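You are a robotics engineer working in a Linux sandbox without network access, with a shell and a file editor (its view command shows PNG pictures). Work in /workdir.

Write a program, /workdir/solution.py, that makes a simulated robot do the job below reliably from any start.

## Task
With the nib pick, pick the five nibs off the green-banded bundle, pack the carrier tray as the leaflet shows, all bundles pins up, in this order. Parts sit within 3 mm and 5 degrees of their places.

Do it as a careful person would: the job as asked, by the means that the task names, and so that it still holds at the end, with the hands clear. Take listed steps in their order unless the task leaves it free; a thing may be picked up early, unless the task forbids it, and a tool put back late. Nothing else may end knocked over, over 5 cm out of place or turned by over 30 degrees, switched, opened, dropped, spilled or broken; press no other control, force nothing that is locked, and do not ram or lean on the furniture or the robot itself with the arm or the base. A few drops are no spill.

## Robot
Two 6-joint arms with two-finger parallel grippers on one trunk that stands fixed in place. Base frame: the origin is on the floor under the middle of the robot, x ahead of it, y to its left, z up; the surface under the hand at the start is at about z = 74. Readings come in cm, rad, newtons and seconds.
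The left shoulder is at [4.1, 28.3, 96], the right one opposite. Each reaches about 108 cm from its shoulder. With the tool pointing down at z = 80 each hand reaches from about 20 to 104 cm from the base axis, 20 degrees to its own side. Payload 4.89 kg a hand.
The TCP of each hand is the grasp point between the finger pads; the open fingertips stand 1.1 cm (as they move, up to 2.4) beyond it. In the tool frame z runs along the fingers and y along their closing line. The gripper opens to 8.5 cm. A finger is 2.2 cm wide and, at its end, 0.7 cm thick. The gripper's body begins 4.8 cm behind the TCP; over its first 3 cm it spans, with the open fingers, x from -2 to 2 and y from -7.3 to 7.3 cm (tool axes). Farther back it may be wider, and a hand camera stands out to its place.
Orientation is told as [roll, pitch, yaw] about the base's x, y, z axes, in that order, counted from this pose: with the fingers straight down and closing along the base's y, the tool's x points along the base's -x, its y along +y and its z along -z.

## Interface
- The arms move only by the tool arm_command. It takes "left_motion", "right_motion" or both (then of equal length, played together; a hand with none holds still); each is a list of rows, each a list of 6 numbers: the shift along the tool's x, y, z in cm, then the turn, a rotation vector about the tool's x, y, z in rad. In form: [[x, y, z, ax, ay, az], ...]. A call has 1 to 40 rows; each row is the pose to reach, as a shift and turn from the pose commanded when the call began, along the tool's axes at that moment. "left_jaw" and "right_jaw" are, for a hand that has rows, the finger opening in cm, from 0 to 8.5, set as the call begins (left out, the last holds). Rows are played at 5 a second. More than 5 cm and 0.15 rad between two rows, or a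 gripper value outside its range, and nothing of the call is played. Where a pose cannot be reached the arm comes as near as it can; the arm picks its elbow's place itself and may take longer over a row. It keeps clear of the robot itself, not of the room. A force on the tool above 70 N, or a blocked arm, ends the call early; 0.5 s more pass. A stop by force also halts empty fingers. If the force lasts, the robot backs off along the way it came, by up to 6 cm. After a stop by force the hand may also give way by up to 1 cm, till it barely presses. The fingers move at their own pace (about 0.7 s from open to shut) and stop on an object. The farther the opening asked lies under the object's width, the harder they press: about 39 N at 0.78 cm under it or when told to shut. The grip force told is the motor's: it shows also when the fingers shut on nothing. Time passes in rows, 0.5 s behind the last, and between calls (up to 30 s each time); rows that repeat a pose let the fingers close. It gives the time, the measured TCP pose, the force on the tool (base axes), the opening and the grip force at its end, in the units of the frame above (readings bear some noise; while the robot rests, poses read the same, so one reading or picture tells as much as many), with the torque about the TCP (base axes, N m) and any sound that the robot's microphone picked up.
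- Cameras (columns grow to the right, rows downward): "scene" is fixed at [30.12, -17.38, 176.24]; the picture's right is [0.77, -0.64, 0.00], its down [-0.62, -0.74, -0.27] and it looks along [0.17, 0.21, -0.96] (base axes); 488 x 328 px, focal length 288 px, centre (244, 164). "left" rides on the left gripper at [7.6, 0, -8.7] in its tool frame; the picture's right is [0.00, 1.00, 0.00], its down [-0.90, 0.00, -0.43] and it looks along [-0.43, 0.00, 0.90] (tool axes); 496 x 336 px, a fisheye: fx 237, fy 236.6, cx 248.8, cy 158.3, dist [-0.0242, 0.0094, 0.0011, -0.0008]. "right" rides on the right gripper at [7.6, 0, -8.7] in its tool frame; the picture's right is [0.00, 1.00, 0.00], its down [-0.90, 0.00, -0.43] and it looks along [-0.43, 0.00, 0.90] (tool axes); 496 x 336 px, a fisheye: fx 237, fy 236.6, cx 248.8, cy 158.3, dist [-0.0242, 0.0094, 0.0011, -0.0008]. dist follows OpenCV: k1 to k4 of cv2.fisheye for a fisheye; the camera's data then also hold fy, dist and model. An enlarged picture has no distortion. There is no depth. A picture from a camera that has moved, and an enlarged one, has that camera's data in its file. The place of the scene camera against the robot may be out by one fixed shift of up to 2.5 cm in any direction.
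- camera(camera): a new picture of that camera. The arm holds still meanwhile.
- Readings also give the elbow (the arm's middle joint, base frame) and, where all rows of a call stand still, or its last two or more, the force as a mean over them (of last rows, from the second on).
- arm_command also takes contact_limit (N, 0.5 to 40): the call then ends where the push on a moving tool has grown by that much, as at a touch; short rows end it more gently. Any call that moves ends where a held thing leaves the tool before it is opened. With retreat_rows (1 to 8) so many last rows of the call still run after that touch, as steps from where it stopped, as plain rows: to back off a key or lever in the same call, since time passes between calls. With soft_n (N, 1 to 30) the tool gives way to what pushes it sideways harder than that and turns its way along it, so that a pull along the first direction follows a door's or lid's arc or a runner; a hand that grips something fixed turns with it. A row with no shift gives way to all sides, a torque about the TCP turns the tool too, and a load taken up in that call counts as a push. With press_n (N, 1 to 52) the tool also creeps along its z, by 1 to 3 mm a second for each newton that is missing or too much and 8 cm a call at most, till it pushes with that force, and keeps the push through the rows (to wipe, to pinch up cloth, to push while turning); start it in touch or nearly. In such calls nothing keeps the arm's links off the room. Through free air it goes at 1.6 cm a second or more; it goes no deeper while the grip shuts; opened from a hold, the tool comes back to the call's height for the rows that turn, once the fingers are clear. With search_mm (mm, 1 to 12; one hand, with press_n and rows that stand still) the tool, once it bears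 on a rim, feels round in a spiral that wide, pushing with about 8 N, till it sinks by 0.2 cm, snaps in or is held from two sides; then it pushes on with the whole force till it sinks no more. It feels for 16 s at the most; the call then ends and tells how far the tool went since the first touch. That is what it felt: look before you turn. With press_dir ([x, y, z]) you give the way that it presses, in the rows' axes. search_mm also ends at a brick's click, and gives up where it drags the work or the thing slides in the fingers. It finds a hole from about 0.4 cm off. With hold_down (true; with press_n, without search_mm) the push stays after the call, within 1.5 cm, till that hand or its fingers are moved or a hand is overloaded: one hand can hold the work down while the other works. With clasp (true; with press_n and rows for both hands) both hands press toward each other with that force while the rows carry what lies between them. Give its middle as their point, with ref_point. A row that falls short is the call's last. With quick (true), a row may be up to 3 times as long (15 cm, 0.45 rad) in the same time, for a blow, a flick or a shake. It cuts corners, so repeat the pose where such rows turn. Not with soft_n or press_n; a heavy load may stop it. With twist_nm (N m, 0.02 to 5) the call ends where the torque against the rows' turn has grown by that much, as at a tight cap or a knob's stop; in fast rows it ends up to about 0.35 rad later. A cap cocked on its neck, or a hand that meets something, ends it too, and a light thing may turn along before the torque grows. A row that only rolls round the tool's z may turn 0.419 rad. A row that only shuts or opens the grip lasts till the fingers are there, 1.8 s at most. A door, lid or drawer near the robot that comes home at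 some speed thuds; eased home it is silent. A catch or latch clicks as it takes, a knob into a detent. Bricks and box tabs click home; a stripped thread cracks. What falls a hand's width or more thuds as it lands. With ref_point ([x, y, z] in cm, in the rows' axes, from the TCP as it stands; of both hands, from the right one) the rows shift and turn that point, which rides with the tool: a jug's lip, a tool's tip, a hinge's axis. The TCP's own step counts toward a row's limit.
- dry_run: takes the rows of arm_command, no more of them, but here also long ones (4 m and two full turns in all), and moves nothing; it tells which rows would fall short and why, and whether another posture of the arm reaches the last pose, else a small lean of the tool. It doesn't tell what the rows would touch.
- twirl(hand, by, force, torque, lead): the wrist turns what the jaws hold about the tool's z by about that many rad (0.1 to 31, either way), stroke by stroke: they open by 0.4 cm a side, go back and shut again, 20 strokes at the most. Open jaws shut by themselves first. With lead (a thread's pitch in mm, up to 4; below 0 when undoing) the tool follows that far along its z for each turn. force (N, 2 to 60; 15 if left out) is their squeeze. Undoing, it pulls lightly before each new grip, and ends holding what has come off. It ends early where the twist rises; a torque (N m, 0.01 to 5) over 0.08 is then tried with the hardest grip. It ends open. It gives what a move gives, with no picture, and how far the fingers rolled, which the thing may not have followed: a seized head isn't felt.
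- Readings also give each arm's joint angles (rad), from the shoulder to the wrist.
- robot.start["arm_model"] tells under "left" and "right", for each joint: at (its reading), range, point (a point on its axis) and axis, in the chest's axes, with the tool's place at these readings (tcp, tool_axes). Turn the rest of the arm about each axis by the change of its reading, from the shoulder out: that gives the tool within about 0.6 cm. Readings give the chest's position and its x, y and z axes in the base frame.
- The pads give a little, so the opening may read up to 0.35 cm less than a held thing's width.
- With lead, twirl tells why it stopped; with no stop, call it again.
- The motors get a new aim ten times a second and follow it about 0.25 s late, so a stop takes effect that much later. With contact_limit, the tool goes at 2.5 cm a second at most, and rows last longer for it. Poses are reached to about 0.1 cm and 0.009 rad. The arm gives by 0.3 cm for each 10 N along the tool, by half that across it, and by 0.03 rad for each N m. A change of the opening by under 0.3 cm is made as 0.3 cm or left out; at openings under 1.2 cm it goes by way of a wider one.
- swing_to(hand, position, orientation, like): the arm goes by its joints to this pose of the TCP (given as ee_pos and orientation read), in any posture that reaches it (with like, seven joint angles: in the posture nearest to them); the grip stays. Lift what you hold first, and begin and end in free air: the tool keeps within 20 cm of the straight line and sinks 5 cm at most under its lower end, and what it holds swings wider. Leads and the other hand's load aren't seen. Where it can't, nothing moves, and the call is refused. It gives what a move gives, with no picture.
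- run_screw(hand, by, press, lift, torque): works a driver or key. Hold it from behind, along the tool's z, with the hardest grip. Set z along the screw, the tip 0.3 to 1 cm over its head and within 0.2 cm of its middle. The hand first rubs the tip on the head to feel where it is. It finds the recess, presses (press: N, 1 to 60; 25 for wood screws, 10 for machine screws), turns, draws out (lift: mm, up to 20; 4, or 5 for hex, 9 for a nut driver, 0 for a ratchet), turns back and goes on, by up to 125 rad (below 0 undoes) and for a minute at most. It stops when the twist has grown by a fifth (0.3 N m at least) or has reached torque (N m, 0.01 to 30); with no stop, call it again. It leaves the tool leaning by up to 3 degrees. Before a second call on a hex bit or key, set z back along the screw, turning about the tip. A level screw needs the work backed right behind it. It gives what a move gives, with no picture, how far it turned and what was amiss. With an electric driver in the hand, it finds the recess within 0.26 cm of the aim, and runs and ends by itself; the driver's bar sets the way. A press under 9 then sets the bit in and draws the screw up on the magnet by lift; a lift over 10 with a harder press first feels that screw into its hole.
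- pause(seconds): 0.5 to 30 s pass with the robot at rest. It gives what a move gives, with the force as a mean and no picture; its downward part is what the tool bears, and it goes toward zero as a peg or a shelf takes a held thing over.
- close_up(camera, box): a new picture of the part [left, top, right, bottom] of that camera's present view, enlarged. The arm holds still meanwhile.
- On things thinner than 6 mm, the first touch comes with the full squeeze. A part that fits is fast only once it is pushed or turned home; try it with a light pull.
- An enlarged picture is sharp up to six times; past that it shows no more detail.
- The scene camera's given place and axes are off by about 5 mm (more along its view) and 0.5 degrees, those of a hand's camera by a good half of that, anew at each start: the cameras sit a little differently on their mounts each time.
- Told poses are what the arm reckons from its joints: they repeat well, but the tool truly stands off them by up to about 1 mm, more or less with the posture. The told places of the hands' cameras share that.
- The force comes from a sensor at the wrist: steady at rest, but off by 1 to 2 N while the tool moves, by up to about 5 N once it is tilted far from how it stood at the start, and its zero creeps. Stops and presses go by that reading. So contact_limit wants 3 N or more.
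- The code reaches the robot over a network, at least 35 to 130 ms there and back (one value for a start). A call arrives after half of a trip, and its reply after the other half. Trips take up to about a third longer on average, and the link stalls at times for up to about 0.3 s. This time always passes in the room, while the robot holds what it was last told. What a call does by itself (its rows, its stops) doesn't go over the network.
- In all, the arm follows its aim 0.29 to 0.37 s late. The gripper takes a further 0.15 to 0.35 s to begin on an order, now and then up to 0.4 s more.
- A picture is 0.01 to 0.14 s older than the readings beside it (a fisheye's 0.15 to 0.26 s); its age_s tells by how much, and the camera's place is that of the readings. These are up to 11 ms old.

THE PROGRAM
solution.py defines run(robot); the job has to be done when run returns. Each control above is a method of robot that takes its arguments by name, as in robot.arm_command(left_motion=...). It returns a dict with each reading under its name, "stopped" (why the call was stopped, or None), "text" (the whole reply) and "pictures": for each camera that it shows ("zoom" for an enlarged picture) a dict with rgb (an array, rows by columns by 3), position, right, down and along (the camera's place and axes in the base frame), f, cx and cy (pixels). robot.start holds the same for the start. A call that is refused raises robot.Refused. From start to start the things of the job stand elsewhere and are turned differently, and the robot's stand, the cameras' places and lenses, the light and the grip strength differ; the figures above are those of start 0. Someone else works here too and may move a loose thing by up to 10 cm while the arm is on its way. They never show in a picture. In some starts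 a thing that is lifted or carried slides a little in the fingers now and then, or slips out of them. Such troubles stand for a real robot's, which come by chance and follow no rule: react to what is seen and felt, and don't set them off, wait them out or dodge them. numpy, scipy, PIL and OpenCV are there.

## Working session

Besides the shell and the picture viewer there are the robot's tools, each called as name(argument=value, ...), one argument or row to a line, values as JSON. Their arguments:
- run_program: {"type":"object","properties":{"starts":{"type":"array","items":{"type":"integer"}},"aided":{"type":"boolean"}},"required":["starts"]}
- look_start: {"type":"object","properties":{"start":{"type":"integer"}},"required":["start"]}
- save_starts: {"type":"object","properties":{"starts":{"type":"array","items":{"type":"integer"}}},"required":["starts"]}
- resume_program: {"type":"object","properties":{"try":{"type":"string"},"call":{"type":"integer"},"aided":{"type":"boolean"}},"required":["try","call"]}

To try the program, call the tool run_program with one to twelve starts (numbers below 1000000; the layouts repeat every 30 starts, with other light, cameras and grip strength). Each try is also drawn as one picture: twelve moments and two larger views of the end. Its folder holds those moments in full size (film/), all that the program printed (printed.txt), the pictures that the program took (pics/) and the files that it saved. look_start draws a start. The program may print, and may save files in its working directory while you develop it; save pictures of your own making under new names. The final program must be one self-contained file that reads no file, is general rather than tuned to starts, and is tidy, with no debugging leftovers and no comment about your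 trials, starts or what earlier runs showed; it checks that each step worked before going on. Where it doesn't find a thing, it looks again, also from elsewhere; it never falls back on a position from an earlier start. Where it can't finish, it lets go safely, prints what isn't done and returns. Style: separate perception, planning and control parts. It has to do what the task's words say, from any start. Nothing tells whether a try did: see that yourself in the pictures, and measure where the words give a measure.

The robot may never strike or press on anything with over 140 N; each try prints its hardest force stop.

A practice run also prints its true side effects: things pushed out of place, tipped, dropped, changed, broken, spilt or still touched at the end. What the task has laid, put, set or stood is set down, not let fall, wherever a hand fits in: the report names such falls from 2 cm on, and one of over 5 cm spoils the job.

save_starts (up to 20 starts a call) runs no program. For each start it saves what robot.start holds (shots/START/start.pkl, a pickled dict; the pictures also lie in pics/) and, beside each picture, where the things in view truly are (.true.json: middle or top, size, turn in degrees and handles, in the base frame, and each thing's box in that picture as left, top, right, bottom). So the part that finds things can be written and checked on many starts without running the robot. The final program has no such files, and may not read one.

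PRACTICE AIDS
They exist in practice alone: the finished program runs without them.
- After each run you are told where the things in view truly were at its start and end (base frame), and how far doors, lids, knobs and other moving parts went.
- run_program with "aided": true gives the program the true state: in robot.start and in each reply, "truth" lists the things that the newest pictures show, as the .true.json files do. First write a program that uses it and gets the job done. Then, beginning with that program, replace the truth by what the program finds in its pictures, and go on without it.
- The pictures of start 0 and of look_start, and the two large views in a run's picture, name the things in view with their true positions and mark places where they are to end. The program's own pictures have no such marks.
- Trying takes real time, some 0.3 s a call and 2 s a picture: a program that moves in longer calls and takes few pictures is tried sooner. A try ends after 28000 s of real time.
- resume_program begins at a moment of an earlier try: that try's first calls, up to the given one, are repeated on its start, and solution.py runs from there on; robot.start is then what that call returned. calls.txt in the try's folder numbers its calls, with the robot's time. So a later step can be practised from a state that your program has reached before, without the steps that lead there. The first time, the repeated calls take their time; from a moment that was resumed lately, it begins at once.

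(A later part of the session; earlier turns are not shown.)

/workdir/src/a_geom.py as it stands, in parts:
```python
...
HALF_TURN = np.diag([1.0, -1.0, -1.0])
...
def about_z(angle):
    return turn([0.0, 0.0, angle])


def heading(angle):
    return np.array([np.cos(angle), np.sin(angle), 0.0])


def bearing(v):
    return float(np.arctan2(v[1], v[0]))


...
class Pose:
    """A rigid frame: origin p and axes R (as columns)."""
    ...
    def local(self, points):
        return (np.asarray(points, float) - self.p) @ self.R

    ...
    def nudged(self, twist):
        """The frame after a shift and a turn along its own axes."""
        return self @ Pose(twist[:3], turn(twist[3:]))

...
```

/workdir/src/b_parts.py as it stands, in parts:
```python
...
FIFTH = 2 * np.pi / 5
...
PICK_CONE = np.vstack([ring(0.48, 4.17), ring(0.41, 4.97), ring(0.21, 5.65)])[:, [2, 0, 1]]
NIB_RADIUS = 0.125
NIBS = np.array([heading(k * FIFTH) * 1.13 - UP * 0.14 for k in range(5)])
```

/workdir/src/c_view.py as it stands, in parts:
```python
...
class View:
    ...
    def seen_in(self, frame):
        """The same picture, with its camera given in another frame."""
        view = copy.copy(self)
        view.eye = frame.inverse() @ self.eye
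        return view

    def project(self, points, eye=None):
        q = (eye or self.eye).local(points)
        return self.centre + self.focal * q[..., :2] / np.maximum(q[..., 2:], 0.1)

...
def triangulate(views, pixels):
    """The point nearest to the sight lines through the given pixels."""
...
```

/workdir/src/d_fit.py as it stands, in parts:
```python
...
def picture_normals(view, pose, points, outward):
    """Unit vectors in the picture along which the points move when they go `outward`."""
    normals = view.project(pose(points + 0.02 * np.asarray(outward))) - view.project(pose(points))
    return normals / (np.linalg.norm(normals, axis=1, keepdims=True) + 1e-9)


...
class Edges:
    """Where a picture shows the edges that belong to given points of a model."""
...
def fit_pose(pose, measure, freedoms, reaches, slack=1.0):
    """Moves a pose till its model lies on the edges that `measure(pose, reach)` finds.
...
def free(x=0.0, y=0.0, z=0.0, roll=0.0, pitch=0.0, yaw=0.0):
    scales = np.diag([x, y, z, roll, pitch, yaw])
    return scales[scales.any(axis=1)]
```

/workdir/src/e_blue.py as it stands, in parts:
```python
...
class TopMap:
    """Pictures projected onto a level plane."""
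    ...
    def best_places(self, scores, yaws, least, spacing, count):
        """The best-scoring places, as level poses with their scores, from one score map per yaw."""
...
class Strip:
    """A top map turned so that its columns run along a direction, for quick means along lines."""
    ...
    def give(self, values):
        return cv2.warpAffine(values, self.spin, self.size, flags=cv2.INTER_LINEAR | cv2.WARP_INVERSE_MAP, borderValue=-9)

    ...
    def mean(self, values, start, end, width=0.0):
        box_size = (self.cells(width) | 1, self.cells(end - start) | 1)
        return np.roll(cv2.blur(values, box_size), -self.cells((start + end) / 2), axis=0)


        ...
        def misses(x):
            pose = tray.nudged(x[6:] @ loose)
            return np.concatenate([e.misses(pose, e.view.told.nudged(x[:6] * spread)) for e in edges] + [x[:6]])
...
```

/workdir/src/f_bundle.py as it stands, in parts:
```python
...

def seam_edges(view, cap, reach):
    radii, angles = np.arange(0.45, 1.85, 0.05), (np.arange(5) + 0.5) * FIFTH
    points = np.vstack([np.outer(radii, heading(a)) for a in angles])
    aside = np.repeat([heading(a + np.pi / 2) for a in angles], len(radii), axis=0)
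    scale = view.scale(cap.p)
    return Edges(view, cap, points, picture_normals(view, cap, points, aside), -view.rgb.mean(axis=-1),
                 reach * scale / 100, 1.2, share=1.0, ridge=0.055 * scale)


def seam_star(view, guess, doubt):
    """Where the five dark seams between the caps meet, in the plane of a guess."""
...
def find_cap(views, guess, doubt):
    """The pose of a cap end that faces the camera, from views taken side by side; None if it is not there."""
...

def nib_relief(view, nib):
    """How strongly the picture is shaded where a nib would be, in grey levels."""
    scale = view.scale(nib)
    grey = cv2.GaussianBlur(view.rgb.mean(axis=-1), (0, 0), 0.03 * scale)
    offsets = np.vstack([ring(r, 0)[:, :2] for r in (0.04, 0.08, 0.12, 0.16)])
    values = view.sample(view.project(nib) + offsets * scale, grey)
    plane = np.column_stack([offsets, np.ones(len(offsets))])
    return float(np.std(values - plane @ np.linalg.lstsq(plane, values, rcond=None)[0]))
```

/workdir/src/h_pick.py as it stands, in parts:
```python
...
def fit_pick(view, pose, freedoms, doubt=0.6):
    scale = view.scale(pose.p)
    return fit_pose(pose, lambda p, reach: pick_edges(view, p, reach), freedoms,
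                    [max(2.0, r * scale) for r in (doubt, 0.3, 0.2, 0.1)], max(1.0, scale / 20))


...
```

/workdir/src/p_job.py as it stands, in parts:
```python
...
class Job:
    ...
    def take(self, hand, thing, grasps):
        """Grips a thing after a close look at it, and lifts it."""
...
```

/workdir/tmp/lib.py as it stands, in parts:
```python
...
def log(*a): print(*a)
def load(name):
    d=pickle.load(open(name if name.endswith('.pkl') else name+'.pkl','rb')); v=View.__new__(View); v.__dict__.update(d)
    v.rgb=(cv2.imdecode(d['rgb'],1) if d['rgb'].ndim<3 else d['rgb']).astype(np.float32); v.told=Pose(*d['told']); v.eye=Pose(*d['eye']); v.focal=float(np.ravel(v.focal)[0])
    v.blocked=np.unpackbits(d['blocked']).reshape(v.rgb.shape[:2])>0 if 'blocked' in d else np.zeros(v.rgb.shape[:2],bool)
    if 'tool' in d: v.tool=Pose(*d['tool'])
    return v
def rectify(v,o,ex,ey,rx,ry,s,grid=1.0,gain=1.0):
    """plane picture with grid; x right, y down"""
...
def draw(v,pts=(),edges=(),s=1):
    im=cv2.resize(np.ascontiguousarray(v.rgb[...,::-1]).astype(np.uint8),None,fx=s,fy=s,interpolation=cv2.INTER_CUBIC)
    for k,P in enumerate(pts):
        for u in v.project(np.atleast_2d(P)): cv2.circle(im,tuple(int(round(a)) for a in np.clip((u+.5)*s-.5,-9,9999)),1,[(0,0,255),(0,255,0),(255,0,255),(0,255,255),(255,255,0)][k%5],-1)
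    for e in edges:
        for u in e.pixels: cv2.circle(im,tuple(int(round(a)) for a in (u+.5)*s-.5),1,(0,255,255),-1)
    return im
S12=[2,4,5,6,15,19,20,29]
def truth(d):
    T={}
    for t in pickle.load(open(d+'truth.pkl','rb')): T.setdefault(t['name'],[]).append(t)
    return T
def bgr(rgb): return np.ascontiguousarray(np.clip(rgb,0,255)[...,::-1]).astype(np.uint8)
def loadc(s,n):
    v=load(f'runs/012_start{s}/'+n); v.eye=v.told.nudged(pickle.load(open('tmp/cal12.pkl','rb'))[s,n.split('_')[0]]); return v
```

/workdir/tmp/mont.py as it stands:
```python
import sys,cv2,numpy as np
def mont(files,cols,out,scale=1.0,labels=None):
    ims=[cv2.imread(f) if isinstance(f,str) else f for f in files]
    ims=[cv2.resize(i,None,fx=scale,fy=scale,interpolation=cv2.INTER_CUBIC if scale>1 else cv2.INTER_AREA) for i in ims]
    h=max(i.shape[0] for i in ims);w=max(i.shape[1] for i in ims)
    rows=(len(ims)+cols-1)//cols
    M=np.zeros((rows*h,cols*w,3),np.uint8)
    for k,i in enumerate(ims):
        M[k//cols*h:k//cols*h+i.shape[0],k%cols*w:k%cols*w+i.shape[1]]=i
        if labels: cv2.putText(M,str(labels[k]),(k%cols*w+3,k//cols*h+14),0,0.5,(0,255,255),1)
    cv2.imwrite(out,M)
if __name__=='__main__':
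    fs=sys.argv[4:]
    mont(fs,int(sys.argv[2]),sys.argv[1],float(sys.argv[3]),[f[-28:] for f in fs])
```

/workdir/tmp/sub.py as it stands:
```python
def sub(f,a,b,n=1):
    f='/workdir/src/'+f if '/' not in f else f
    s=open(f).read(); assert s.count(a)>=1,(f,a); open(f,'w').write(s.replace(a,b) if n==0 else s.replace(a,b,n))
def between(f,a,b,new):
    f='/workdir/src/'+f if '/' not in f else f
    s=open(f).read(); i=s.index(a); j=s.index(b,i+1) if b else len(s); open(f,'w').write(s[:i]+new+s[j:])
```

run_program(
  starts=[0],
  aided=true,
)

```text
start 0: the program ran to its end; ended at 461 s after 257 calls; force stops 0; side effects: ct strip0 is still touched; picture: runs/013_start0/film.png
truly, at the start (base frame, cm): nib pick middle [48.0, -6.2, 75.7], turned -90.0 degrees; green-banded bundle middle [46.0, 9.0, 76.0], turned 159.0 degrees; carrier tray middle [70.9, -1.4, 76.2], turned 40.0 degrees; slotted divider middle [66.9, 24.0, 76.3], turned -90.0 degrees; slotted divider middle [70.3, 24.0, 76.3], turned -90.0 degrees; slotted divider middle [73.7, 24.0, 76.3], turned -90.0 degrees; slotted divider middle [77.1, 24.0, 76.3], turned -90.0 degrees; picked tube bundle middle [49.3, 32.6, 76.3], turned -79.0 degrees; picked tube bundle middle [57.0, 33.5, 77.7], turned -44.0 degrees; picked tube bundle middle [50.5, 22.2, 76.3], turned 88.0 degrees; picked tube bundle middle [58.2, 23.1, 76.3], turned -86.0 degrees; picked tube bundle middle [47.8, -28.4, 77.7], turned 74.0 degrees; picked tube bundle middle [55.6, -27.8, 76.3], turned 97.0 degrees; picked tube bundle middle [48.5, -38.7, 76.3], turned -83.0 degrees; picked tube bundle middle [56.3, -38.2, 77.7], turned -166.0 degrees; dust hood middle [75.1, -26.3, 77.2], turned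 -83.0 degrees
truly, at the end (base frame, cm): nib pick middle [48.0, -6.3, 75.7], turned -90.0 degrees; green-banded bundle middle [55.7, 10.1, 77.4], turned 1.0 degrees; carrier tray middle [70.9, -1.4, 76.2], turned 40.0 degrees; slotted divider middle [62.1, -12.4, 80.3], turned -30.0 degrees; slotted divider middle [70.3, 24.0, 76.3], turned -90.0 degrees; slotted divider middle [73.7, 24.0, 76.3], turned -90.0 degrees; slotted divider middle [77.1, 24.0, 76.3], turned -90.0 degrees; picked tube bundle middle [49.3, 32.6, 76.3], turned -79.0 degrees; picked tube bundle middle [57.0, 33.5, 77.7], turned -44.0 degrees; picked tube bundle middle [50.5, 22.2, 76.3], turned 88.0 degrees; picked tube bundle middle [58.2, 23.1, 76.3], turned -86.0 degrees; picked tube bundle middle [47.8, -28.4, 77.7], turned 74.0 degrees; picked tube bundle middle [55.6, -27.8, 76.3], turned 97.0 degrees; picked tube bundle middle [48.5, -38.7, 76.3], turned -83.0 degrees; picked tube bundle middle [56.3, -38.2, 77.7], turned -166.0 degrees; dust hood middle [75.1, -26.3, 77.2], turned -83.0 degrees
store_order:1847 > put_down:1904 > set_down:1887
[438s c244 v71]    reply left stopped in row 5 (left hand): the force on the tool changed by as much as was asked; the commanded pose now lies on the row's line, as far along as the tool got [-0.074 -0.05  -1.286] [ 0.8 -1.3  1. ] 0.3 []
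[438s c244 v71] set down divider [ 61.977 -12.264  75.9  ] 1.79
Could not yet fit divider 1: something is in the way of setting the divider down.
[439s c245 v71]   at persist:1829 > restore_order:1847 > put_down:1904 > set_down:1887
[443s c247 v71]    reply left stopped in row 5 (left hand): the force on the tool changed by as much as was asked; the commanded pose now lies on the row's line, as far along as the tool got [-0.011  0.04  -1.319] [ 0.3 -0.7  1.3] 0.3 []
[443s c247 v71] set down divider [ 61.908 -12.234  75.9  ] 1.82
Could not yet fit divider 1: something is in the way of setting the divider down.
[444s c248 v71]   at persist:1829 > restore_order:1847 > put_down:1904 > set_down:1887
[448s c250 v71]    reply left stopped in row 5 (left hand): the force on the tool changed by as much as was asked; the commanded pose now lies on the row's line, as far along as the tool got [-0.024 -0.021 -1.298] [ 0.7 -1.   0.6] 0.3 []
[448s c250 v71] set down divider [ 61.886 -12.163  75.9  ] 1.8
Could not yet fit divider 1: something is in the way of setting the divider down.
[450s c251 v71]   at persist:1829 > restore_order:1847 > put_down:1904 > set_down:1887
[454s c253 v71]    reply left stopped in row 5 (left hand): the force on the tool changed by as much as was asked; the commanded pose now lies on the row's line, as far along as the tool got [-0.123  0.008 -1.163] [ 0.9 -1.   0.6] 0.3 []
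[454s c253 v71] set down divider [ 61.9   -12.196  75.9  ] 1.67
Could not yet fit divider 1: something is in the way of setting the divider down.
[455s c254 v71]   at persist:1829 > restore_order:1847 > put_down:1904 > set_down:1887
[459s c256 v71]    reply left stopped in row 6 (left hand): the force on the tool changed by as much as was asked; the commanded pose now lies on the row's line, as far along as the tool got [-0.052 -0.019 -1.197] [ 0.4 -0.9  0.7] 0.3 []
[459s c256 v71] set down divider [ 61.906 -12.209  75.9  ] 1.7
While withdrawing the left hand: something is in the way of setting the divider down.
Not done: fit divider 1; fit divider 2; fit divider 3; fit divider 4; put the green bundle in the middle; pack the eight other bundles; fit the hood
[461s c257 v71] real 623 cpu 34
```

```bash
cd /workdir && cut -c1-230 runs/013_start0/printed.txt | sed 's/the force on the tool changed by as much as was asked; the commanded pose now lies on the row.s line, as far along as the tool got/CONTACT/' | head -190
```

```text
[0s c0 v0] STEP look over the bench
[21s c12 v5] looked for tray [71.2 -1.  76. ] 0.0 [array([71.122, -1.249, 74.   ])]
[53s c28 v12] calibrated left [ 0.1   -0.133 -0.254  0.007 -0.009 -0.003] [70.933 -1.344 74.044] [0.017 0.007 0.01  0.007 0.009 0.007 0.015]
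[87s c44 v19] calibrated right [ 0.014 -0.036 -0.542 -0.    -0.004 -0.005] [70.872 -1.419 74.152] [0.014 0.008 0.01  0.011 0.035 0.009 0.02 ]
[91s c46 v20] looked for hood [ 75.3 -24.9  76. ] 0.0 [array([ 75.106, -26.267,  74.   ])]
[98s c49 v21] looked for pick [46.85  9.59 76.  ] 0.0 []
[103s c51 v22] looked for pick [72.9 24.4 76. ] 0.0 []
[108s c53 v23] looked for pick [46.85  9.59 76.  ] 0.3 []
[112s c55 v24] looked for pick [72.9 24.4 76. ] 0.3 []
[117s c57 v25] looked for pick [46.85  9.59 76.  ] -0.3 [array([48.024, -6.261, 75.7  ])]
[121s c59 v26] looked for bundle [54.4 28.2 76. ] 0.0 [array([57.08 , 33.521, 77.25 ]), array([49.235, 33.063, 76.3  ]), array([50.544, 21.853, 76.3  ]), array([58.284, 23.613, 76.3  ])]
[127s c62 v27] looked for bundle [ 52.4 -32.6  76. ] 0.0 [array([57.08 , 33.521, 77.25 ]), array([49.235, 33.063, 76.3  ]), array([50.544, 21.853, 76.3  ]), array([58.284, 23.613, 76.3  ]), array([ 56.243, -38.116,  77.25 ]), arra
[134s c65 v28] looked for green bundle [46.85  9.59 76.  ] 0.0 [array([46.46 ,  8.907, 76.   ])]
[138s c67 v29] looked for divider [72.9 24.4 76. ] 0.0 [array([77.234, 24.194, 76.1  ]), array([73.467, 24.172, 76.1  ]), array([66.931, 24.113, 76.1  ]), array([70.355, 24.189, 76.1  ])]
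[138s c67 v29] STEP pick the nibs off the green bundle
[138s c67 v29] take green bundle [46.46   8.907 76.   ] [45.201  9.394 76.8  ] [ 0.659 -0.255 -0.707] 5.6
[150s c69 v30] refit green bundle 1.0
[150s c69 v30]   seen green bundle [45.96  9.13 76.  ] change [-0.09  0.05  0.  ] [-0.2  0.   0. ] vs truth [-0.04  0.13  0.  ] yaw 0.0/159.0 tilt 90.0/90
[158s c72 v30] gap 4.03
[165s c74 v30] take pick [48.024 -6.261 75.7  ] [48.022 -7.261 77.   ] [ 0.002  0.707 -0.707] 3.0
[170s c76 v31] refit pick 1.0
[170s c76 v31]   seen pick [47.95 -6.21 75.7 ] change [-0.08  0.05  0.  ] [0.  0.  0.2] vs truth [-0.05 -0.01  0.  ] yaw 90.0/-90.0 tilt 0.0/0
[177s c79 v31] gap 1.04
[188s c86 v33] cap [52.761  0.615 87.72 ] reliefs [11.385 12.328 11.929 11.266 11.434]
[188s c87 v34] refit_held pick 1.0
[188s c87 v34]   seen pick [55.8  -7.31 84.93] change [ 0.02  0.07 -0.11] [0.2 0.  0.2] vs truth [ 0.    0.09 -0.17] yaw 90.3/-90.0 tilt 14.9/15
[207s c99 v34] floor at -0.35 [-0.9  2.7 -0.6]
[210s c100 v34] swept [ 0.5  2.5 -0.2]
[215s c105 v36] cap [52.772  0.603 87.726] reliefs [ 0.46  11.993 10.225 12.471 11.422]
[215s c106 v37] refit_held pick 1.0
[215s c106 v37]   seen pick [55.79 -7.53 85.05] change [-0.01  0.02  0.01] [-0.   0.1 -0.1] vs truth [-0.01  0.07 -0.15] yaw 89.9/-90.0 tilt 14.8/15
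[236s c119 v37] floor at -0.4 [-0.5  2.3  0.1]
[239s c120 v37] swept [ 0.7  2.6 -0.5]
[244s c125 v39] cap [52.881  1.168 87.308] reliefs [0.95  0.875 6.169 8.231 8.027]
[244s c126 v40] refit_held pick 1.0
[244s c126 v40]   seen pick [55.78 -7.57 85.03] change [0.   0.01 0.01] [ 0.1 -0.   0.1] vs truth [-0.02  0.03 -0.07] yaw 89.9/-90.0 tilt 14.9/15
[249s c128 v40] floor at 0.15 [1.2 4.3 0.1]
[252s c129 v40] swept [ 1.7  4.8 -0.3]
[257s c134 v42] cap [52.866  1.184 87.325] reliefs [0.949 0.924 5.939 7.895 8.231]
[257s c135 v43] refit_held pick 1.0
[257s c135 v43]   seen pick [55.89 -6.98 84.58] change [ 0.01  0.03 -0.04] [ 0.  -0.2  0.1] vs truth [-0.01  0.02 -0.12] yaw 90.1/-90.0 tilt 15.0/15
[261s c137 v43] floor at 0.15 [-0.8  3.8 -0.4]
[264s c138 v43] swept [ 1.1  4.9 -1.5]
[269s c143 v45] cap [52.865  1.109 87.35 ] reliefs [0.933 1.022 6.428 8.049 8.416]
[269s c144 v46] refit_held pick 1.0
[269s c144 v46]   seen pick [55.79 -7.04 84.63] change [-0.01 -0.04  0.05] [-0.   0.2 -0.1] vs truth [-0.01 -0.04 -0.07] yaw 90.0/-90.0 tilt 14.8/15
[274s c146 v46] floor at 0.15 [ 0.   2.4 -1. ]
[277s c147 v46] swept [ 1.2  3.6 -1.2]
[282s c152 v48] cap [52.883  1.185 87.31 ] reliefs [0.991 0.831 6.243 8.077 8.071]
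[282s c153 v49] refit_held pick 1.0
[282s c153 v49]   seen pick [55.87 -7.06 84.57] change [ 0.01 -0.01 -0.04] [-0.  -0.4  0. ] vs truth [-0.03  0.04 -0.13] yaw 90.0/-90.0 tilt 15.2/15
[286s c155 v49] floor at 0.15 [ 0.3  5.3 -0.9]
[290s c156 v49] swept [-1.2  3.9 -0.8]
[294s c161 v51] cap [52.879  1.159 87.3  ] reliefs [1.218 0.823 6.32  7.42  7.916]
[294s c162 v52] refit_held pick 1.0
[294s c162 v52]   seen pick [55.87 -6.98 84.56] change [-0.01  0.02  0.01] [-0.   0.1 -0. ] vs truth [-0.03  0.02 -0.14] yaw 89.9/-90.0 tilt 15.1/15
[299s c164 v52] floor at 0.15 [-0.1  4.3  0.3]
[302s c165 v52] swept [-1.2  3.8 -0.8]
[307s c170 v54] cap [52.869  1.106 87.371] reliefs [0.877 0.764 6.252 8.049 8.737]
[307s c171 v55] refit_held pick 1.0
[307s c171 v55]   seen pick [55.79 -7.04 84.58] change [-0.02 -0.01  0.05] [-0.1  0.  -0. ] vs truth [-0.01 -0.04 -0.12] yaw 89.9/-90.0 tilt 15.0/15
[312s c173 v55] floor at 0.15 [ 0.2  2.9 -1.3]
[315s c174 v55] swept [-0.2  2.6 -0.5]
[320s c179 v57] cap [52.857  1.118 87.36 ] reliefs [0.899 0.871 6.197 7.905 0.754]
[320s c180 v58] refit_held pick 1.0
[320s c180 v58]   seen pick [55.82 -7.02 84.57] change [-0.01  0.07 -0.06] [-0.  -0.2  0. ] vs truth [-0.08  0.08 -0.13] yaw 89.9/-90.0 tilt 15.2/15
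[324s c182 v58] floor at 0.15 [-0.9  2.3 -0.7]
[328s c183 v58] swept [ 1.   3.7 -0.5]
[332s c188 v60] cap [52.871  1.173 87.321] reliefs [0.877 1.004 0.939 8.106 0.575]
[332s c189 v61] refit_held pick 1.0
[332s c189 v61]   seen pick [55.81 -7.09 84.67] change [ 0.   -0.03  0.07] [0.1 0.3 0.1] vs truth [ 0.01  0.01 -0.13] yaw 89.9/-90.0 tilt 14.9/15
[337s c191 v61] floor at 0.15 [ 0.   3.9 -1. ]
[340s c192 v61] swept [ 1.8  4.7 -1.8]
[345s c197 v63] cap [52.863  1.154 87.337] reliefs [0.638 0.928 0.886 0.553 0.609]
[349s c200 v64] refit_held pick 1.0
[349s c200 v64]   seen pick [ 55.81 -10.7   85.49] change [-0.03  0.11 -0.18] [ 0.  -0.8  0. ] vs truth [-0.09  0.1  -0.31] yaw 90.0/-90.0 tilt 15.7/15
[357s c203 v64]    reply right stopped in row 11 (right hand): CONTACT [ 0.404 -0.01  -0.391] [1.3 1.9 0.2]
[357s c203 v64] set down pick [48.024 -6.261 75.7  ] -0.24
[380s c211 v64]    reply left stopped in row 8 (left hand): CONTACT [ 0.64  -0.007 -0.656] [-0.4 -2.2  1.3]
[380s c211 v64] set down green bundle [55.803 10.133 74.   ] 0.12
[385s c214 v64] STEP fit divider 1
[385s c214 v64] take divider [66.931 24.113 76.1  ] [66.931 24.113 78.893] [ 0.  0. -1.] 1.8
[390s c216 v65] refit divider 0.94
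[390s c216 v65]   seen divider [66.96 24.1  76.1 ] change [ 0.03 -0.02  0.  ] [ 0.  0. -0.] vs truth [ 0.06  0.1  -0.2 ] yaw 90.0/-90.0 tilt 0.0/0
[397s c219 v65] gap 0.3
[406s c223 v66] refit_held divider 1.0
[406s c223 v66]   seen divider [72.24 -3.51 82.12] change [-0.24 -0.13  0.73] [-0.  -7.4  0. ] vs truth [-0.26 -0.11  0.52] yaw -139.7/40.0 tilt 7.4/0
[406s c224 v67] refit tray 0.75
[406s c224 v67]   seen tray [70.95 -1.41 74.15] change [0.08 0.01 0.  ] [ 0.   0.  -0.1] vs truth [ 0.05 -0.01 -2.05] yaw 40.4/40.0 tilt 0.0/0
[410s c226 v67]    reply left stopped in row 6 (left hand): CONTACT [-0.334  0.005 -2.76 ] [ 0.2 -0.8  0.3]
[410s c226 v67] lowered divider 3.28 [ 0.2 -0.8  0.3]
[413s c229 v68] refit_held divider 1.0
[413s c229 v68]   seen divider [72.5  -3.3  81.57] change [-0.03  0.02  0.05] [ 0.  -0.1 -0.1] vs truth [-0.3  -0.2   0.47] yaw -139.8/40.0 tilt 0.3/8
[413s c230 v69] refit tray 0.82
[413s c230 v69]   seen tray [70.9  -1.39 74.15] change [-0.05  0.02  0.  ] [0. 0. 0.] vs truth [-0.    0.01 -2.05] yaw 40.4/40.0 tilt 0.0/0
[417s c232 v69]    reply left stopped in row 8 (left hand): CONTACT [-0.222 -0.014 -1.82 ] [ 0.2 -0.9 -0.4]
[417s c232 v69] lowered divider 2.33 [ 0.2 -0.9 -0.4]
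[421s c235 v70] refit_held divider 1.0
[421s c235 v70]   seen divider [72.6  -3.15 81.54] change [ 0.09  0.12 -0.04] [-0.   4.6  0.1] vs truth [-0.3  -0.05  0.34] yaw -139.7/40.0 tilt 4.3/15
[421s c236 v71] refit tray 0.84
[421s c236 v71]   seen tray [70.9  -1.39 74.15] change [-0.  0.  0.] [0. 0. 0.] vs truth [-0.    0.01 -2.05] yaw 40.4/40.0 tilt 0.0/0
[425s c238 v71]    reply left stopped in row 8 (left hand): CONTACT [-0.111 -0.028 -2.072] [ 0.8 -0.6 -0.2]
[425s c238 v71] lowered divider 2.58 [ 0.8 -0.6 -0.2]
Could not yet fit divider 1: the divider does not go into its place.
[427s c239 v71]   at persist:1830 > pack_divider:2040 > seat:1918
[432s c241 v71]    reply left stopped in row 6 (left hand): CONTACT [-0.075  0.034 -1.336] [ 0.  -0.6 -0.4]
[432s c241 v71] set down divider [ 61.997 -12.287  75.9  ] 1.84
Could not yet fit divider 1: something is in the way of setting the divider down.
[434s c242 v71]   at persist:1829 > restore_order:1847 > put_down:1904 > set_down:1887
[438s c244 v71]    reply left stopped in row 5 (left hand): CONTACT [-0.074 -0.05  -1.286] [ 0.8 -1.3  1. ]
[438s c244 v71] set down divider [ 61.977 -12.264  75.9  ] 1.79
Could not yet fit divider 1: something is in the way of setting the divider down.
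[439s c245 v71]   at persist:1829 > restore_order:1847 > put_down:1904 > set_down:1887
[443s c247 v71]    reply left stopped in row 5 (left hand): CONTACT [-0.011  0.04  -1.319] [ 0.3 -0.7  1.3]
[443s c247 v71] set down divider [ 61.908 -12.234  75.9  ] 1.82
Could not yet fit divider 1: something is in the way of setting the divider down.
[444s c248 v71]   at persist:1829 > restore_order:1847 > put_down:1904 > set_down:1887
[448s c250 v71]    reply left stopped in row 5 (left hand): CONTACT [-0.024 -0.021 -1.298] [ 0.7 -1.   0.6]
[448s c250 v71] set down divider [ 61.886 -12.163  75.9  ] 1.8
Could not yet fit divider 1: something is in the way of setting the divider down.
[450s c251 v71]   at persist:1829 > restore_order:1847 > put_down:1904 > set_down:1887
[454s c253 v71]    reply left stopped in row 5 (left hand): CONTACT [-0.123  0.008 -1.163] [ 0.9 -1.   0.6]
[454s c253 v71] set down divider [ 61.9   -12.196  75.9  ] 1.67
Could not yet fit divider 1: something is in the way of setting the divider down.
[455s c254 v71]   at persist:1829 > restore_order:1847 > put_down:1904 > set_down:1887
[459s c256 v71]    reply left stopped in row 6 (left hand): CONTACT [-0.052 -0.019 -1.197] [ 0.4 -0.9  0.7]
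[459s c256 v71] set down divider [ 61.906 -12.209  75.9  ] 1.7
While withdrawing the left hand: something is in the way of setting the divider down.
Not done: fit divider 1; fit divider 2; fit divider 3; fit divider 4; put the green bundle in the middle; pack the eight other bundles; fit the hood
[461s c257 v71] real 623 cpu 34
```

```bash
cd /workdir && cat > tmp/t7.py <<'E'
import sys; sys.path.insert(0,'tmp')
from lib import *
ims=[]
for n in (32,33,35,36,38,39,41,42):
    v=load(f'runs/013_start0/v{n:03d}')
    print(n,[(t['centre'],t['yaw'],t.get('tilt')) for t in v.truth if 'green' in t['name']])
    ims.append(bgr(v.rgb))
cv2.imwrite('tmp/v.png',cv2.resize(np.vstack([np.hstack(ims[:4]),np.hstack(ims[4:])]),None,fx=.8,fy=.8))
E
python3 tmp/t7.py; sed -n 118,130p runs/013_start0/calls.txt | cut -c1-200
```

```text
32 [([52.8, 3.9, 86.8], -92.0, 105)]
33 [([52.8, 3.9, 86.8], -92.0, 105)]
35 [([52.8, 3.9, 86.8], -92.0, 105)]
36 [([52.8, 3.9, 86.8], -92.0, 105)]
38 [([52.8, 3.9, 86.8], -92.0, 105)]
39 [([52.8, 3.9, 86.8], -92.0, 105)]
41 [([52.8, 3.9, 86.8], -92.0, 105)]
42 [([52.8, 3.9, 86.8], -92.0, 105)]
118 234.3 s arm_command
119 235.7 s arm_command
120 238.7 s arm_command
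121 240.3 s arm_command
122 241.9 s arm_command
123 242.0 s close_up
124 243.8 s arm_command
125 244.0 s close_up
126 244.4 s close_up
127 247.2 s arm_command
128 248.6 s arm_command
129 251.6 s arm_command
130 253.0 s arm_command
```

View /workdir/tmp/v.png

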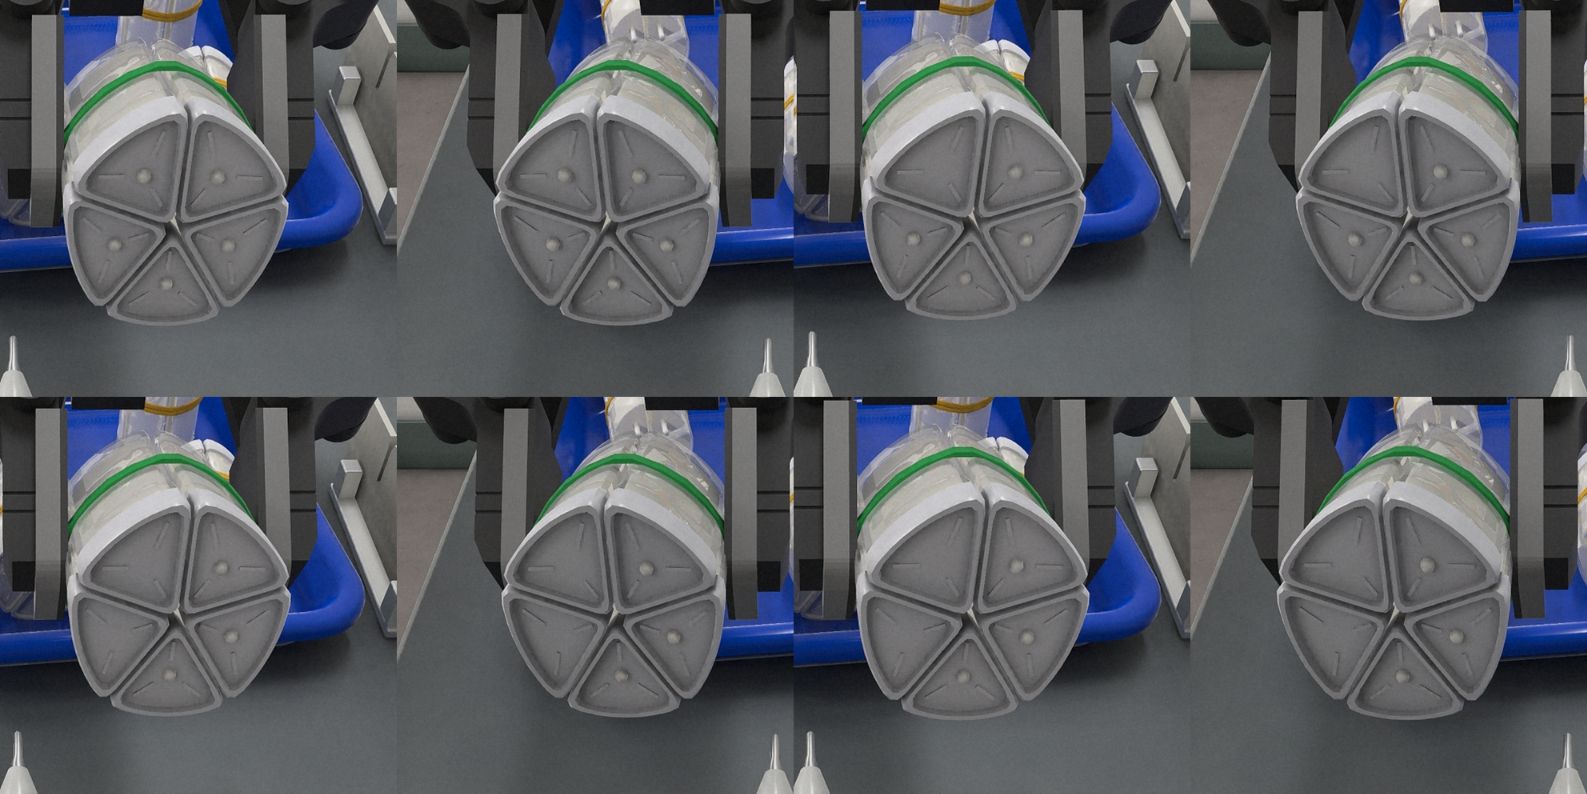

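```bash
cd /workdir && cat > tmp/t7.py <<'E'
import sys; sys.path.insert(0,'tmp')
from lib import *
V=lambda n: load(f'runs/013_start0/v{n:03d}')
g=[t for t in V(32).things if t[0]=='green bundle'][0]
cap=Pose(g[1],g[2])@Pose(R=HALF_TURN)
ims=[]
for n in (32,35,38,41):
    vs=[V(n),V(n+1)]
    st=[seam_star(v,cap,1.0) for v in vs]
    print(n,[cap.local(s.p) for s in st],[np.degrees(bearing(cap.R.T@s.R[:,0])) for s in st],[v.eye.p for v in vs])
    print('  tri',triangulate(vs,[v.project(s.p) for v,s in zip(vs,st)]))
    cap=find_cap(vs,cap,1.0); print('  ',cap.p,cap.R[:,2])
    if n>35:
      for v in vs: ims.append(draw(v,[cap(NIBS),cap.p],[seam_edges(v,cap,6)]))
cv2.imwrite('tmp/v.png',np.hstack(ims)[:, :1500])
E
python3 tmp/t7.py
```

```text
32 [array([-0.06,  0.06,  0.  ]), array([-0.06, -0.1 ,  0.  ])] [np.float64(36.00000000000003), np.float64(39.00000000000002)] [array([ 49.846, -12.597,  97.527]), array([ 55.826, -12.637,  97.547])]
  tri [52.862  1.157 87.327]
   [52.873  1.141 87.328] [ 0.078 -0.973  0.218]
35 [array([ 0.02, -0.02,  0.  ]), array([-0.06, -0.02, -0.  ])] [np.float64(71.99999999999999), np.float64(71.99999999999999)] [array([ 49.775, -12.868,  97.717]), array([ 55.785, -12.858,  97.637])]
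  tri [52.904  1.251 87.243]
   [52.887  1.13  87.329] [ 0.064 -0.974  0.216]
38 [array([0.02, 0.02, 0.  ]), array([-0.06, -0.02,  0.  ])] [np.float64(71.99999999999999), np.float64(71.99999999999999)] [array([ 49.755, -12.928,  97.657]), array([ 55.775, -12.878,  97.587])]
  tri [52.903  1.313 87.176]
   [52.881  1.168 87.308] [ 0.078 -0.973  0.219]
41 [array([0.02, 0.02, 0.  ]), array([-0.02, -0.02, -0.  ])] [np.float64(72.0), np.float64(72.0)] [array([ 49.865, -12.278,  97.207]), array([ 55.885, -12.308,  97.177])]
  tri [52.882  1.294 87.216]
   [52.866  1.184 87.325] [ 0.077 -0.973  0.217]
```

View /workdir/tmp/v.png

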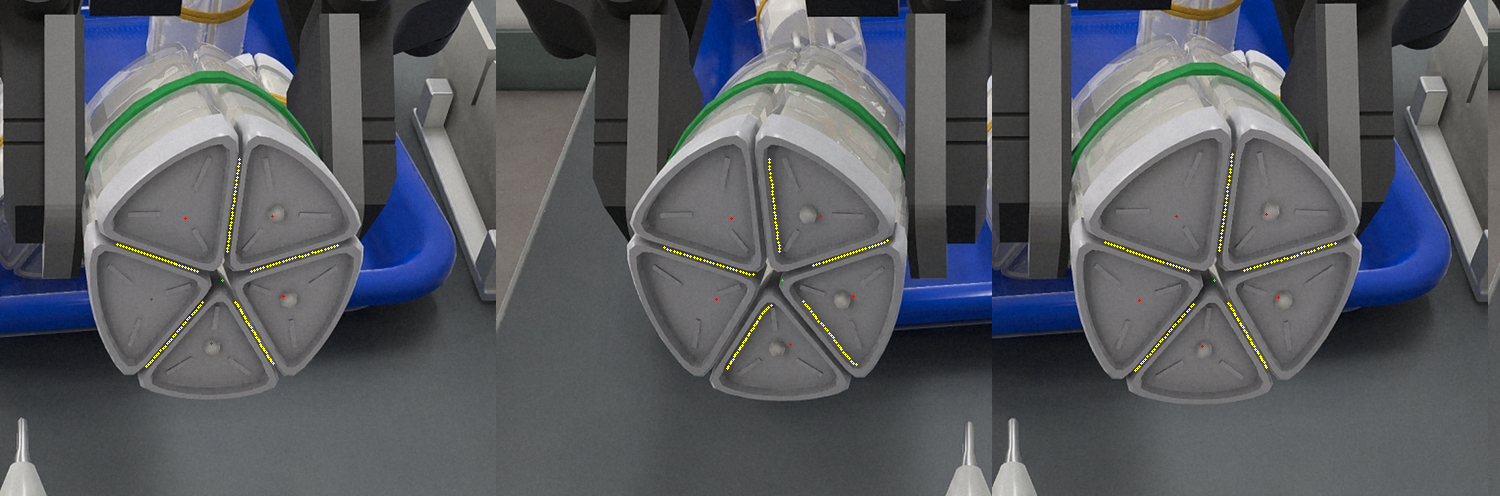

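```bash
cd /workdir && cat > tmp/t7.py <<'E'
import sys; sys.path.insert(0,'tmp')
from lib import *
V=lambda n: load(f'runs/013_start0/v{n:03d}')
g=[t for t in V(32).things if t[0]=='green bundle'][0]
cap=Pose(g[1],g[2])@Pose(R=HALF_TURN)
print(cap.p,cap.R[:,2])
cap=Pose([52.761,0.615,87.72],cap.R@about_z(np.radians(37.5)))
ims=[rectify(V(n),cap.p,cap.R[:,0],-cap.R[:,1],(-2.4,2.4),(-2.4,2.4),160,.5,) for n in (32,33)]
ims=[np.clip((i.astype(float)-70)*2.2,0,255).astype(np.uint8) for i in ims]
cv2.imwrite('tmp/v.png',np.hstack(ims))
E
python3 tmp/t7.py
```

```text
[52.841  0.804 87.658] [ 0.005 -0.966  0.258]
```

View /workdir/tmp/v.png

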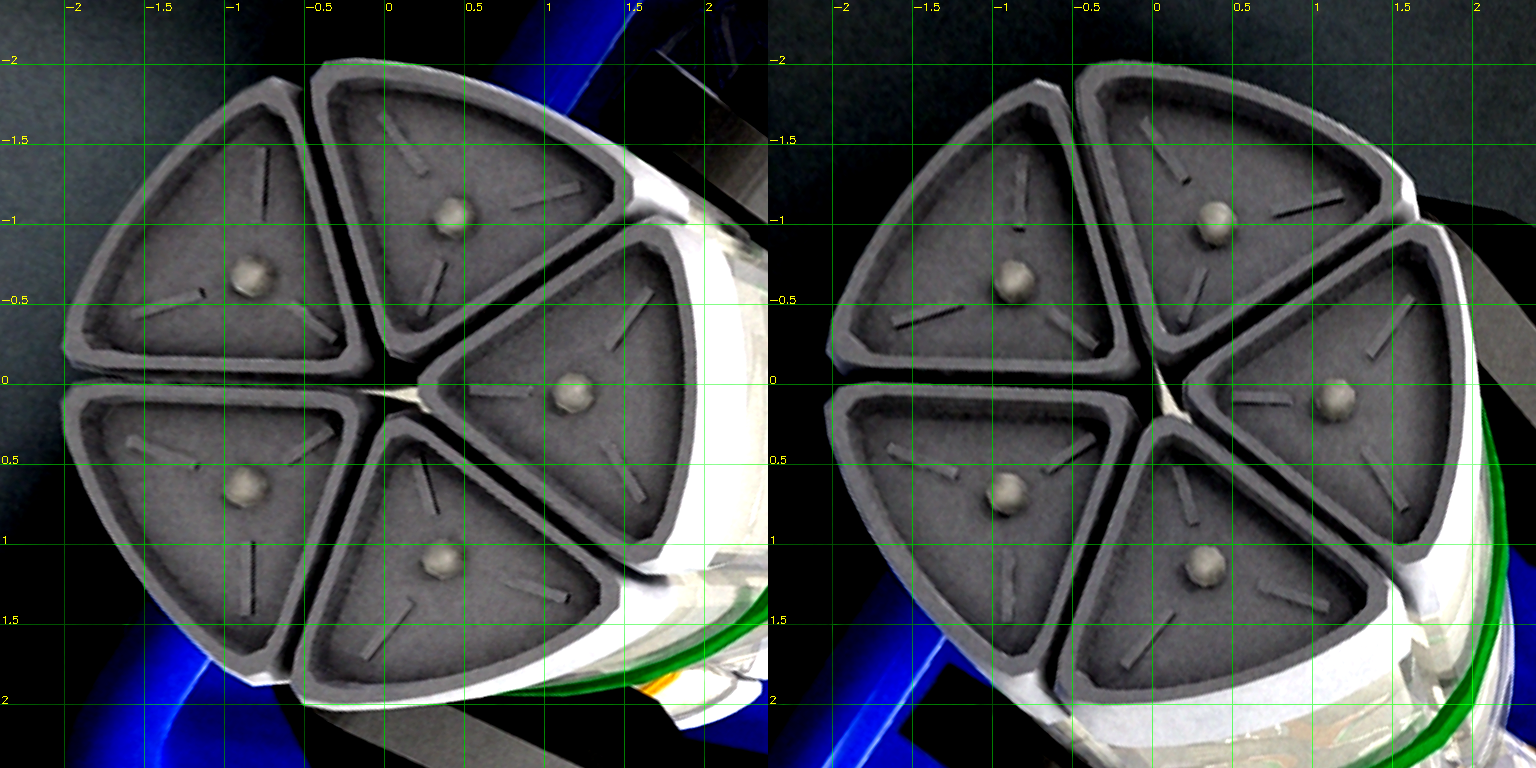

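```bash
cd /workdir && python3 - <<'E'
import sys; sys.path.insert(0,'tmp')
from sub import *
between('f_bundle.py','def seam_edges','def nib_relief','''def rim_edges(view, cap, reach):
    """The pale rims of the five caps, which run in pairs beside the seams."""
    pair = np.array([[r, side * RIM_OFFSET, 0] for side in (-1, 1) for r in np.arange(0.45, 1.8, 0.05)])
    angles = (np.arange(5) + 0.5) * FIFTH
    points = np.vstack([pair @ about_z(a).T for a in angles])
    aside = np.repeat([heading(a + np.pi / 2) for a in angles], len(pair), axis=0)
    scale = view.scale(cap.p)
    return Edges(view, cap, points, picture_normals(view, cap, points, aside), view.rgb.mean(axis=-1),
                 reach * scale, 1.0, share=1.0, ridge=0.04 * scale)


def rim_star(view, guess, doubt):
    """Where the five pairs of rims meet, in the plane of a guess."""
    top = TopMap([view.seen_in(guess)], 0.0, (0, 0), doubt + 2.1, RIM_OFFSET / 4)
    level = np.log(top.rgb.mean(axis=-1) + 10)
    lines = []
    for yaw in np.radians(np.arange(0, 360, 3.0)):
        strip = Strip(top, yaw)
        turned = cv2.blur(strip.take(level), (3, 5))
        ridge = np.clip(turned - (strip.aside(turned, -RIM_OFFSET) + strip.aside(turned, RIM_OFFSET)) / 2, -0.15, 0.15)
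        pair = np.minimum(strip.aside(ridge, -RIM_OFFSET), strip.aside(ridge, RIM_OFFSET))
        lines.append(strip.give(strip.mean(pair, 0.4, 1.8)))
    stars = np.reshape(lines, (5, 24) + level.shape).mean(axis=0)
    places = top.best_places(stars, np.radians(np.arange(0, 72, 3.0)) + FIFTH / 2, 0.012, 0.15, 2)
    log("star", [round(score, 3) for _, score in places])
    return guess @ places[0][0] if places else None


def find_cap(views, guess, doubt):
    """The pose of a cap end that faces the camera, from views taken side by side; None if it is not there."""
    stars = [rim_star(view, guess, doubt) for view in views]
    if any(star is None for star in stars):
        return None
    cap = Pose(triangulate(views, [view.project(star.p) for view, star in zip(views, stars)]), stars[0].R)
    cap, share = fit_pose(cap, lambda p, reach: [rim_edges(view, p, reach) for view in views],
                          free(0.2, 0.2, 0.3, 0.01, 0.01, 0.1), [0.09, 0.07, 0.06], 1.5)
    log("cap share", round(share, 2))
    fifths = round(bearing(guess.R.T @ cap.R[:, 0]) / FIFTH)
    return cap @ Pose(R=about_z(-fifths * FIFTH)) if share > 0.55 else None


''')
sub('b_parts.py','NIB_RADIUS = 0.125\n','RIM_OFFSET = 0.115\n')
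E
grep -n NIB_RADIUS src/*.py
cat > tmp/t7.py <<'E'
import sys,time; sys.path.insert(0,'tmp')
from lib import *
V=lambda n: load(f'runs/013_start0/v{n:03d}')
g=[t for t in V(32).things if t[0]=='green bundle'][0]
cap0=Pose(g[1],g[2])@Pose(R=HALF_TURN)
ims=[]
for n in (32,35,38,41,44,50,62):
    vs=[V(n),V(n+1)]; t0=time.time()
    cap=find_cap(vs,cap0.nudged(np.random.randn(6)*[.3,.3,.3,.05,.05,0]),1.0); print('  ',cap.p,cap.R[:,2],np.array([np.mean([nib_relief(v,q) for v in vs]) for q in cap(NIBS)]),time.time()-t0)
    if n in(35,38):
      for v in vs: ims.append(draw(v,[cap(NIBS),cap.p],[rim_edges(v,cap,.06)]))
cv2.imwrite('tmp/v.png',np.hstack(ims)[:, :1500])
v=V(31); p=[t for t in v.things if t[0]=='pick'][0]; p=Pose(p[1],p[2])
print(fit_pick(v,p,free(.4,.4,.5,0,0,.05))[0].p, fit_pick(v,p,free(.4,.4,.5,0,.05,.05))[0].p, v.eye.p)
for s in S12:
    v=loadc(s,'right_near_pick'); c=np.array(truth(f'runs/012_start{s}/')['nib pick'][0]['centre'])
    print(s,fit_pick(v,Pose(c,about_z(np.pi/2)),free(.4,.4,.5,0,0,.05))[0].p-c, v.eye.p-c)
E
python3 tmp/t7.py
```

```text
star [0.113, 0.052]
star [0.113, 0.049]
cap share 0.52Traceback (most recent call last):
  File "/workdir/tmp/t7.py", line 9, in <module>
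    cap=find_cap(vs,cap0.nudged(np.random.randn(6)*[.3,.3,.3,.05,.05,0]),1.0); print('  ',cap.p,cap.R[:,2],np.array([np.mean([nib_relief(v,q) for v in vs]) for q in cap(NIBS)]),time.time()-t0)
                                                                                          ^^^^^
AttributeError: 'NoneType' object has no attribute 'p'
```

View /workdir/tmp/v.png

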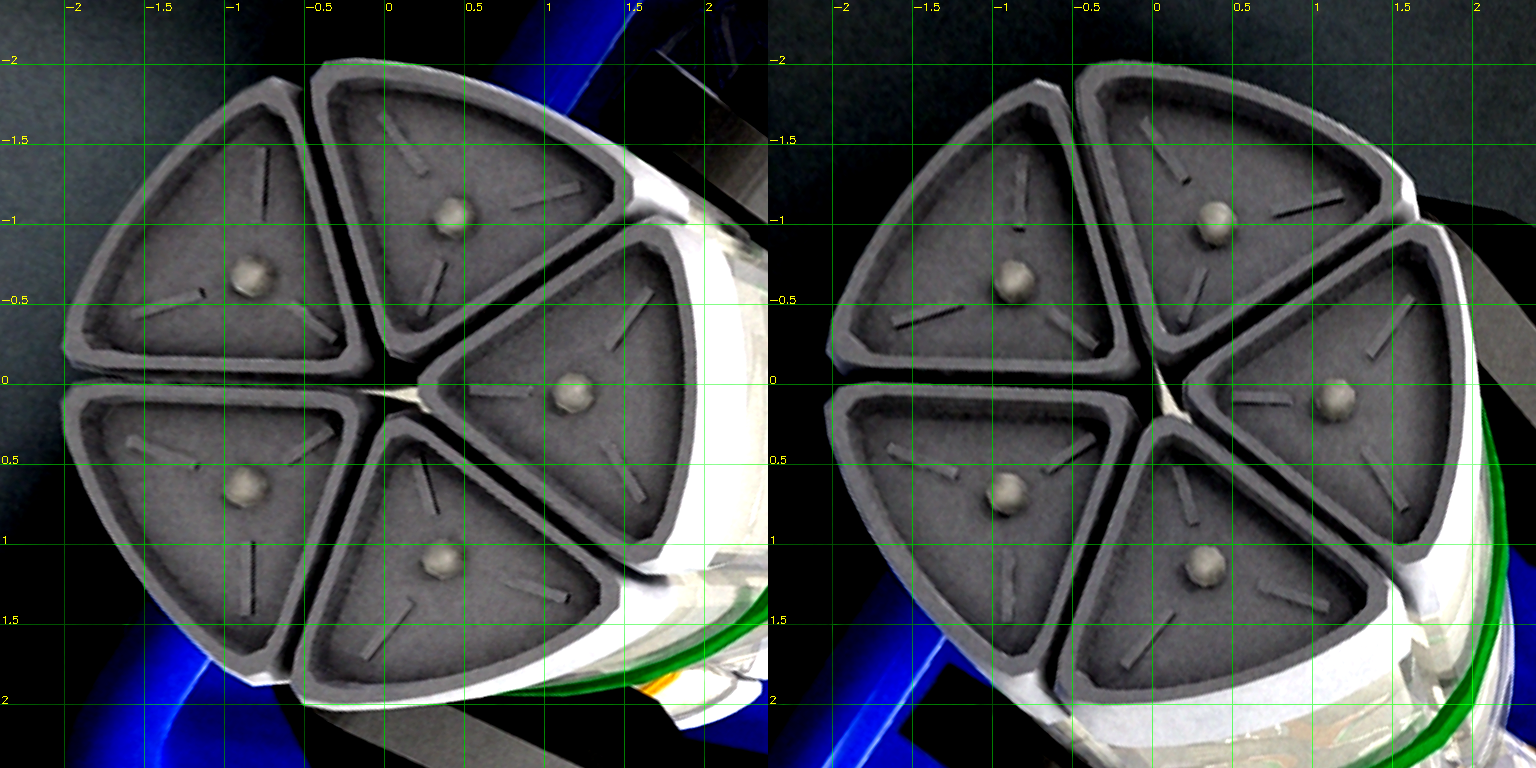

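```bash
cd /workdir && cat > tmp/t8.py <<'E'
import sys,time; sys.path.insert(0,'tmp')
from lib import *
V=lambda n: load(f'runs/013_start0/v{n:03d}')
g=[t for t in V(32).things if t[0]=='green bundle'][0]
cap0=Pose(g[1],g[2])@Pose(R=HALF_TURN)
vs=[V(32),V(33)]
stars=[rim_star(v,cap0,1.) for v in vs]
cap = Pose(triangulate(vs, [view.project(star.p) for view, star in zip(vs, stars)]), stars[0].R); print(cap.p)
cap, share = fit_pose(cap, lambda p, reach: [rim_edges(view, p, reach) for view in vs], free(0.2, 0.2, 0.3, 0.01, 0.01, 0.1), [0.09, 0.07, 0.06], 1.5)
print(cap.p,share, vs[0].scale(cap.p))
for v in vs:
    e=rim_edges(v,cap,.08); m=e.misses(cap); print(e.tried,len(m)); print(m[::9].round(1))
cv2.imwrite('tmp/v.png',np.hstack([draw(v,[cap(NIBS),cap.p],[rim_edges(v,cap,.08)],s=1.5) for v in vs]))
E
python3 tmp/t8.py
```

```text
star [0.142, 0.049]
star [0.137, 0.054]
[52.75   0.662 87.702]
[52.749  0.633 87.738] 0.5037037037037037 67.34156857338373
270 270
[-3.3 -3.3 -3.5  0.3  0.8  0.7 -3.  -3.2 -3.2 -0.   0.   0.1 -0.8 -0.5 -0.3  1.5  2.3  2.6 -0.  -0.3 -0.5  3.   3.2  3.3 -0.4 -0.3 -0.2  3.4  4.   4.5]
270 270
[-3.  -3.2 -3.4 -0.2  0.1  0.3 -3.  -2.8 -2.5  0.   0.5  0.9 -0.6 -0.3 -0.2  2.   2.5  2.6  0.4  0.   0.2  4.   4.4  4.8 -0.6 -0.5  0.1  2.9  3.3  4.3]
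```

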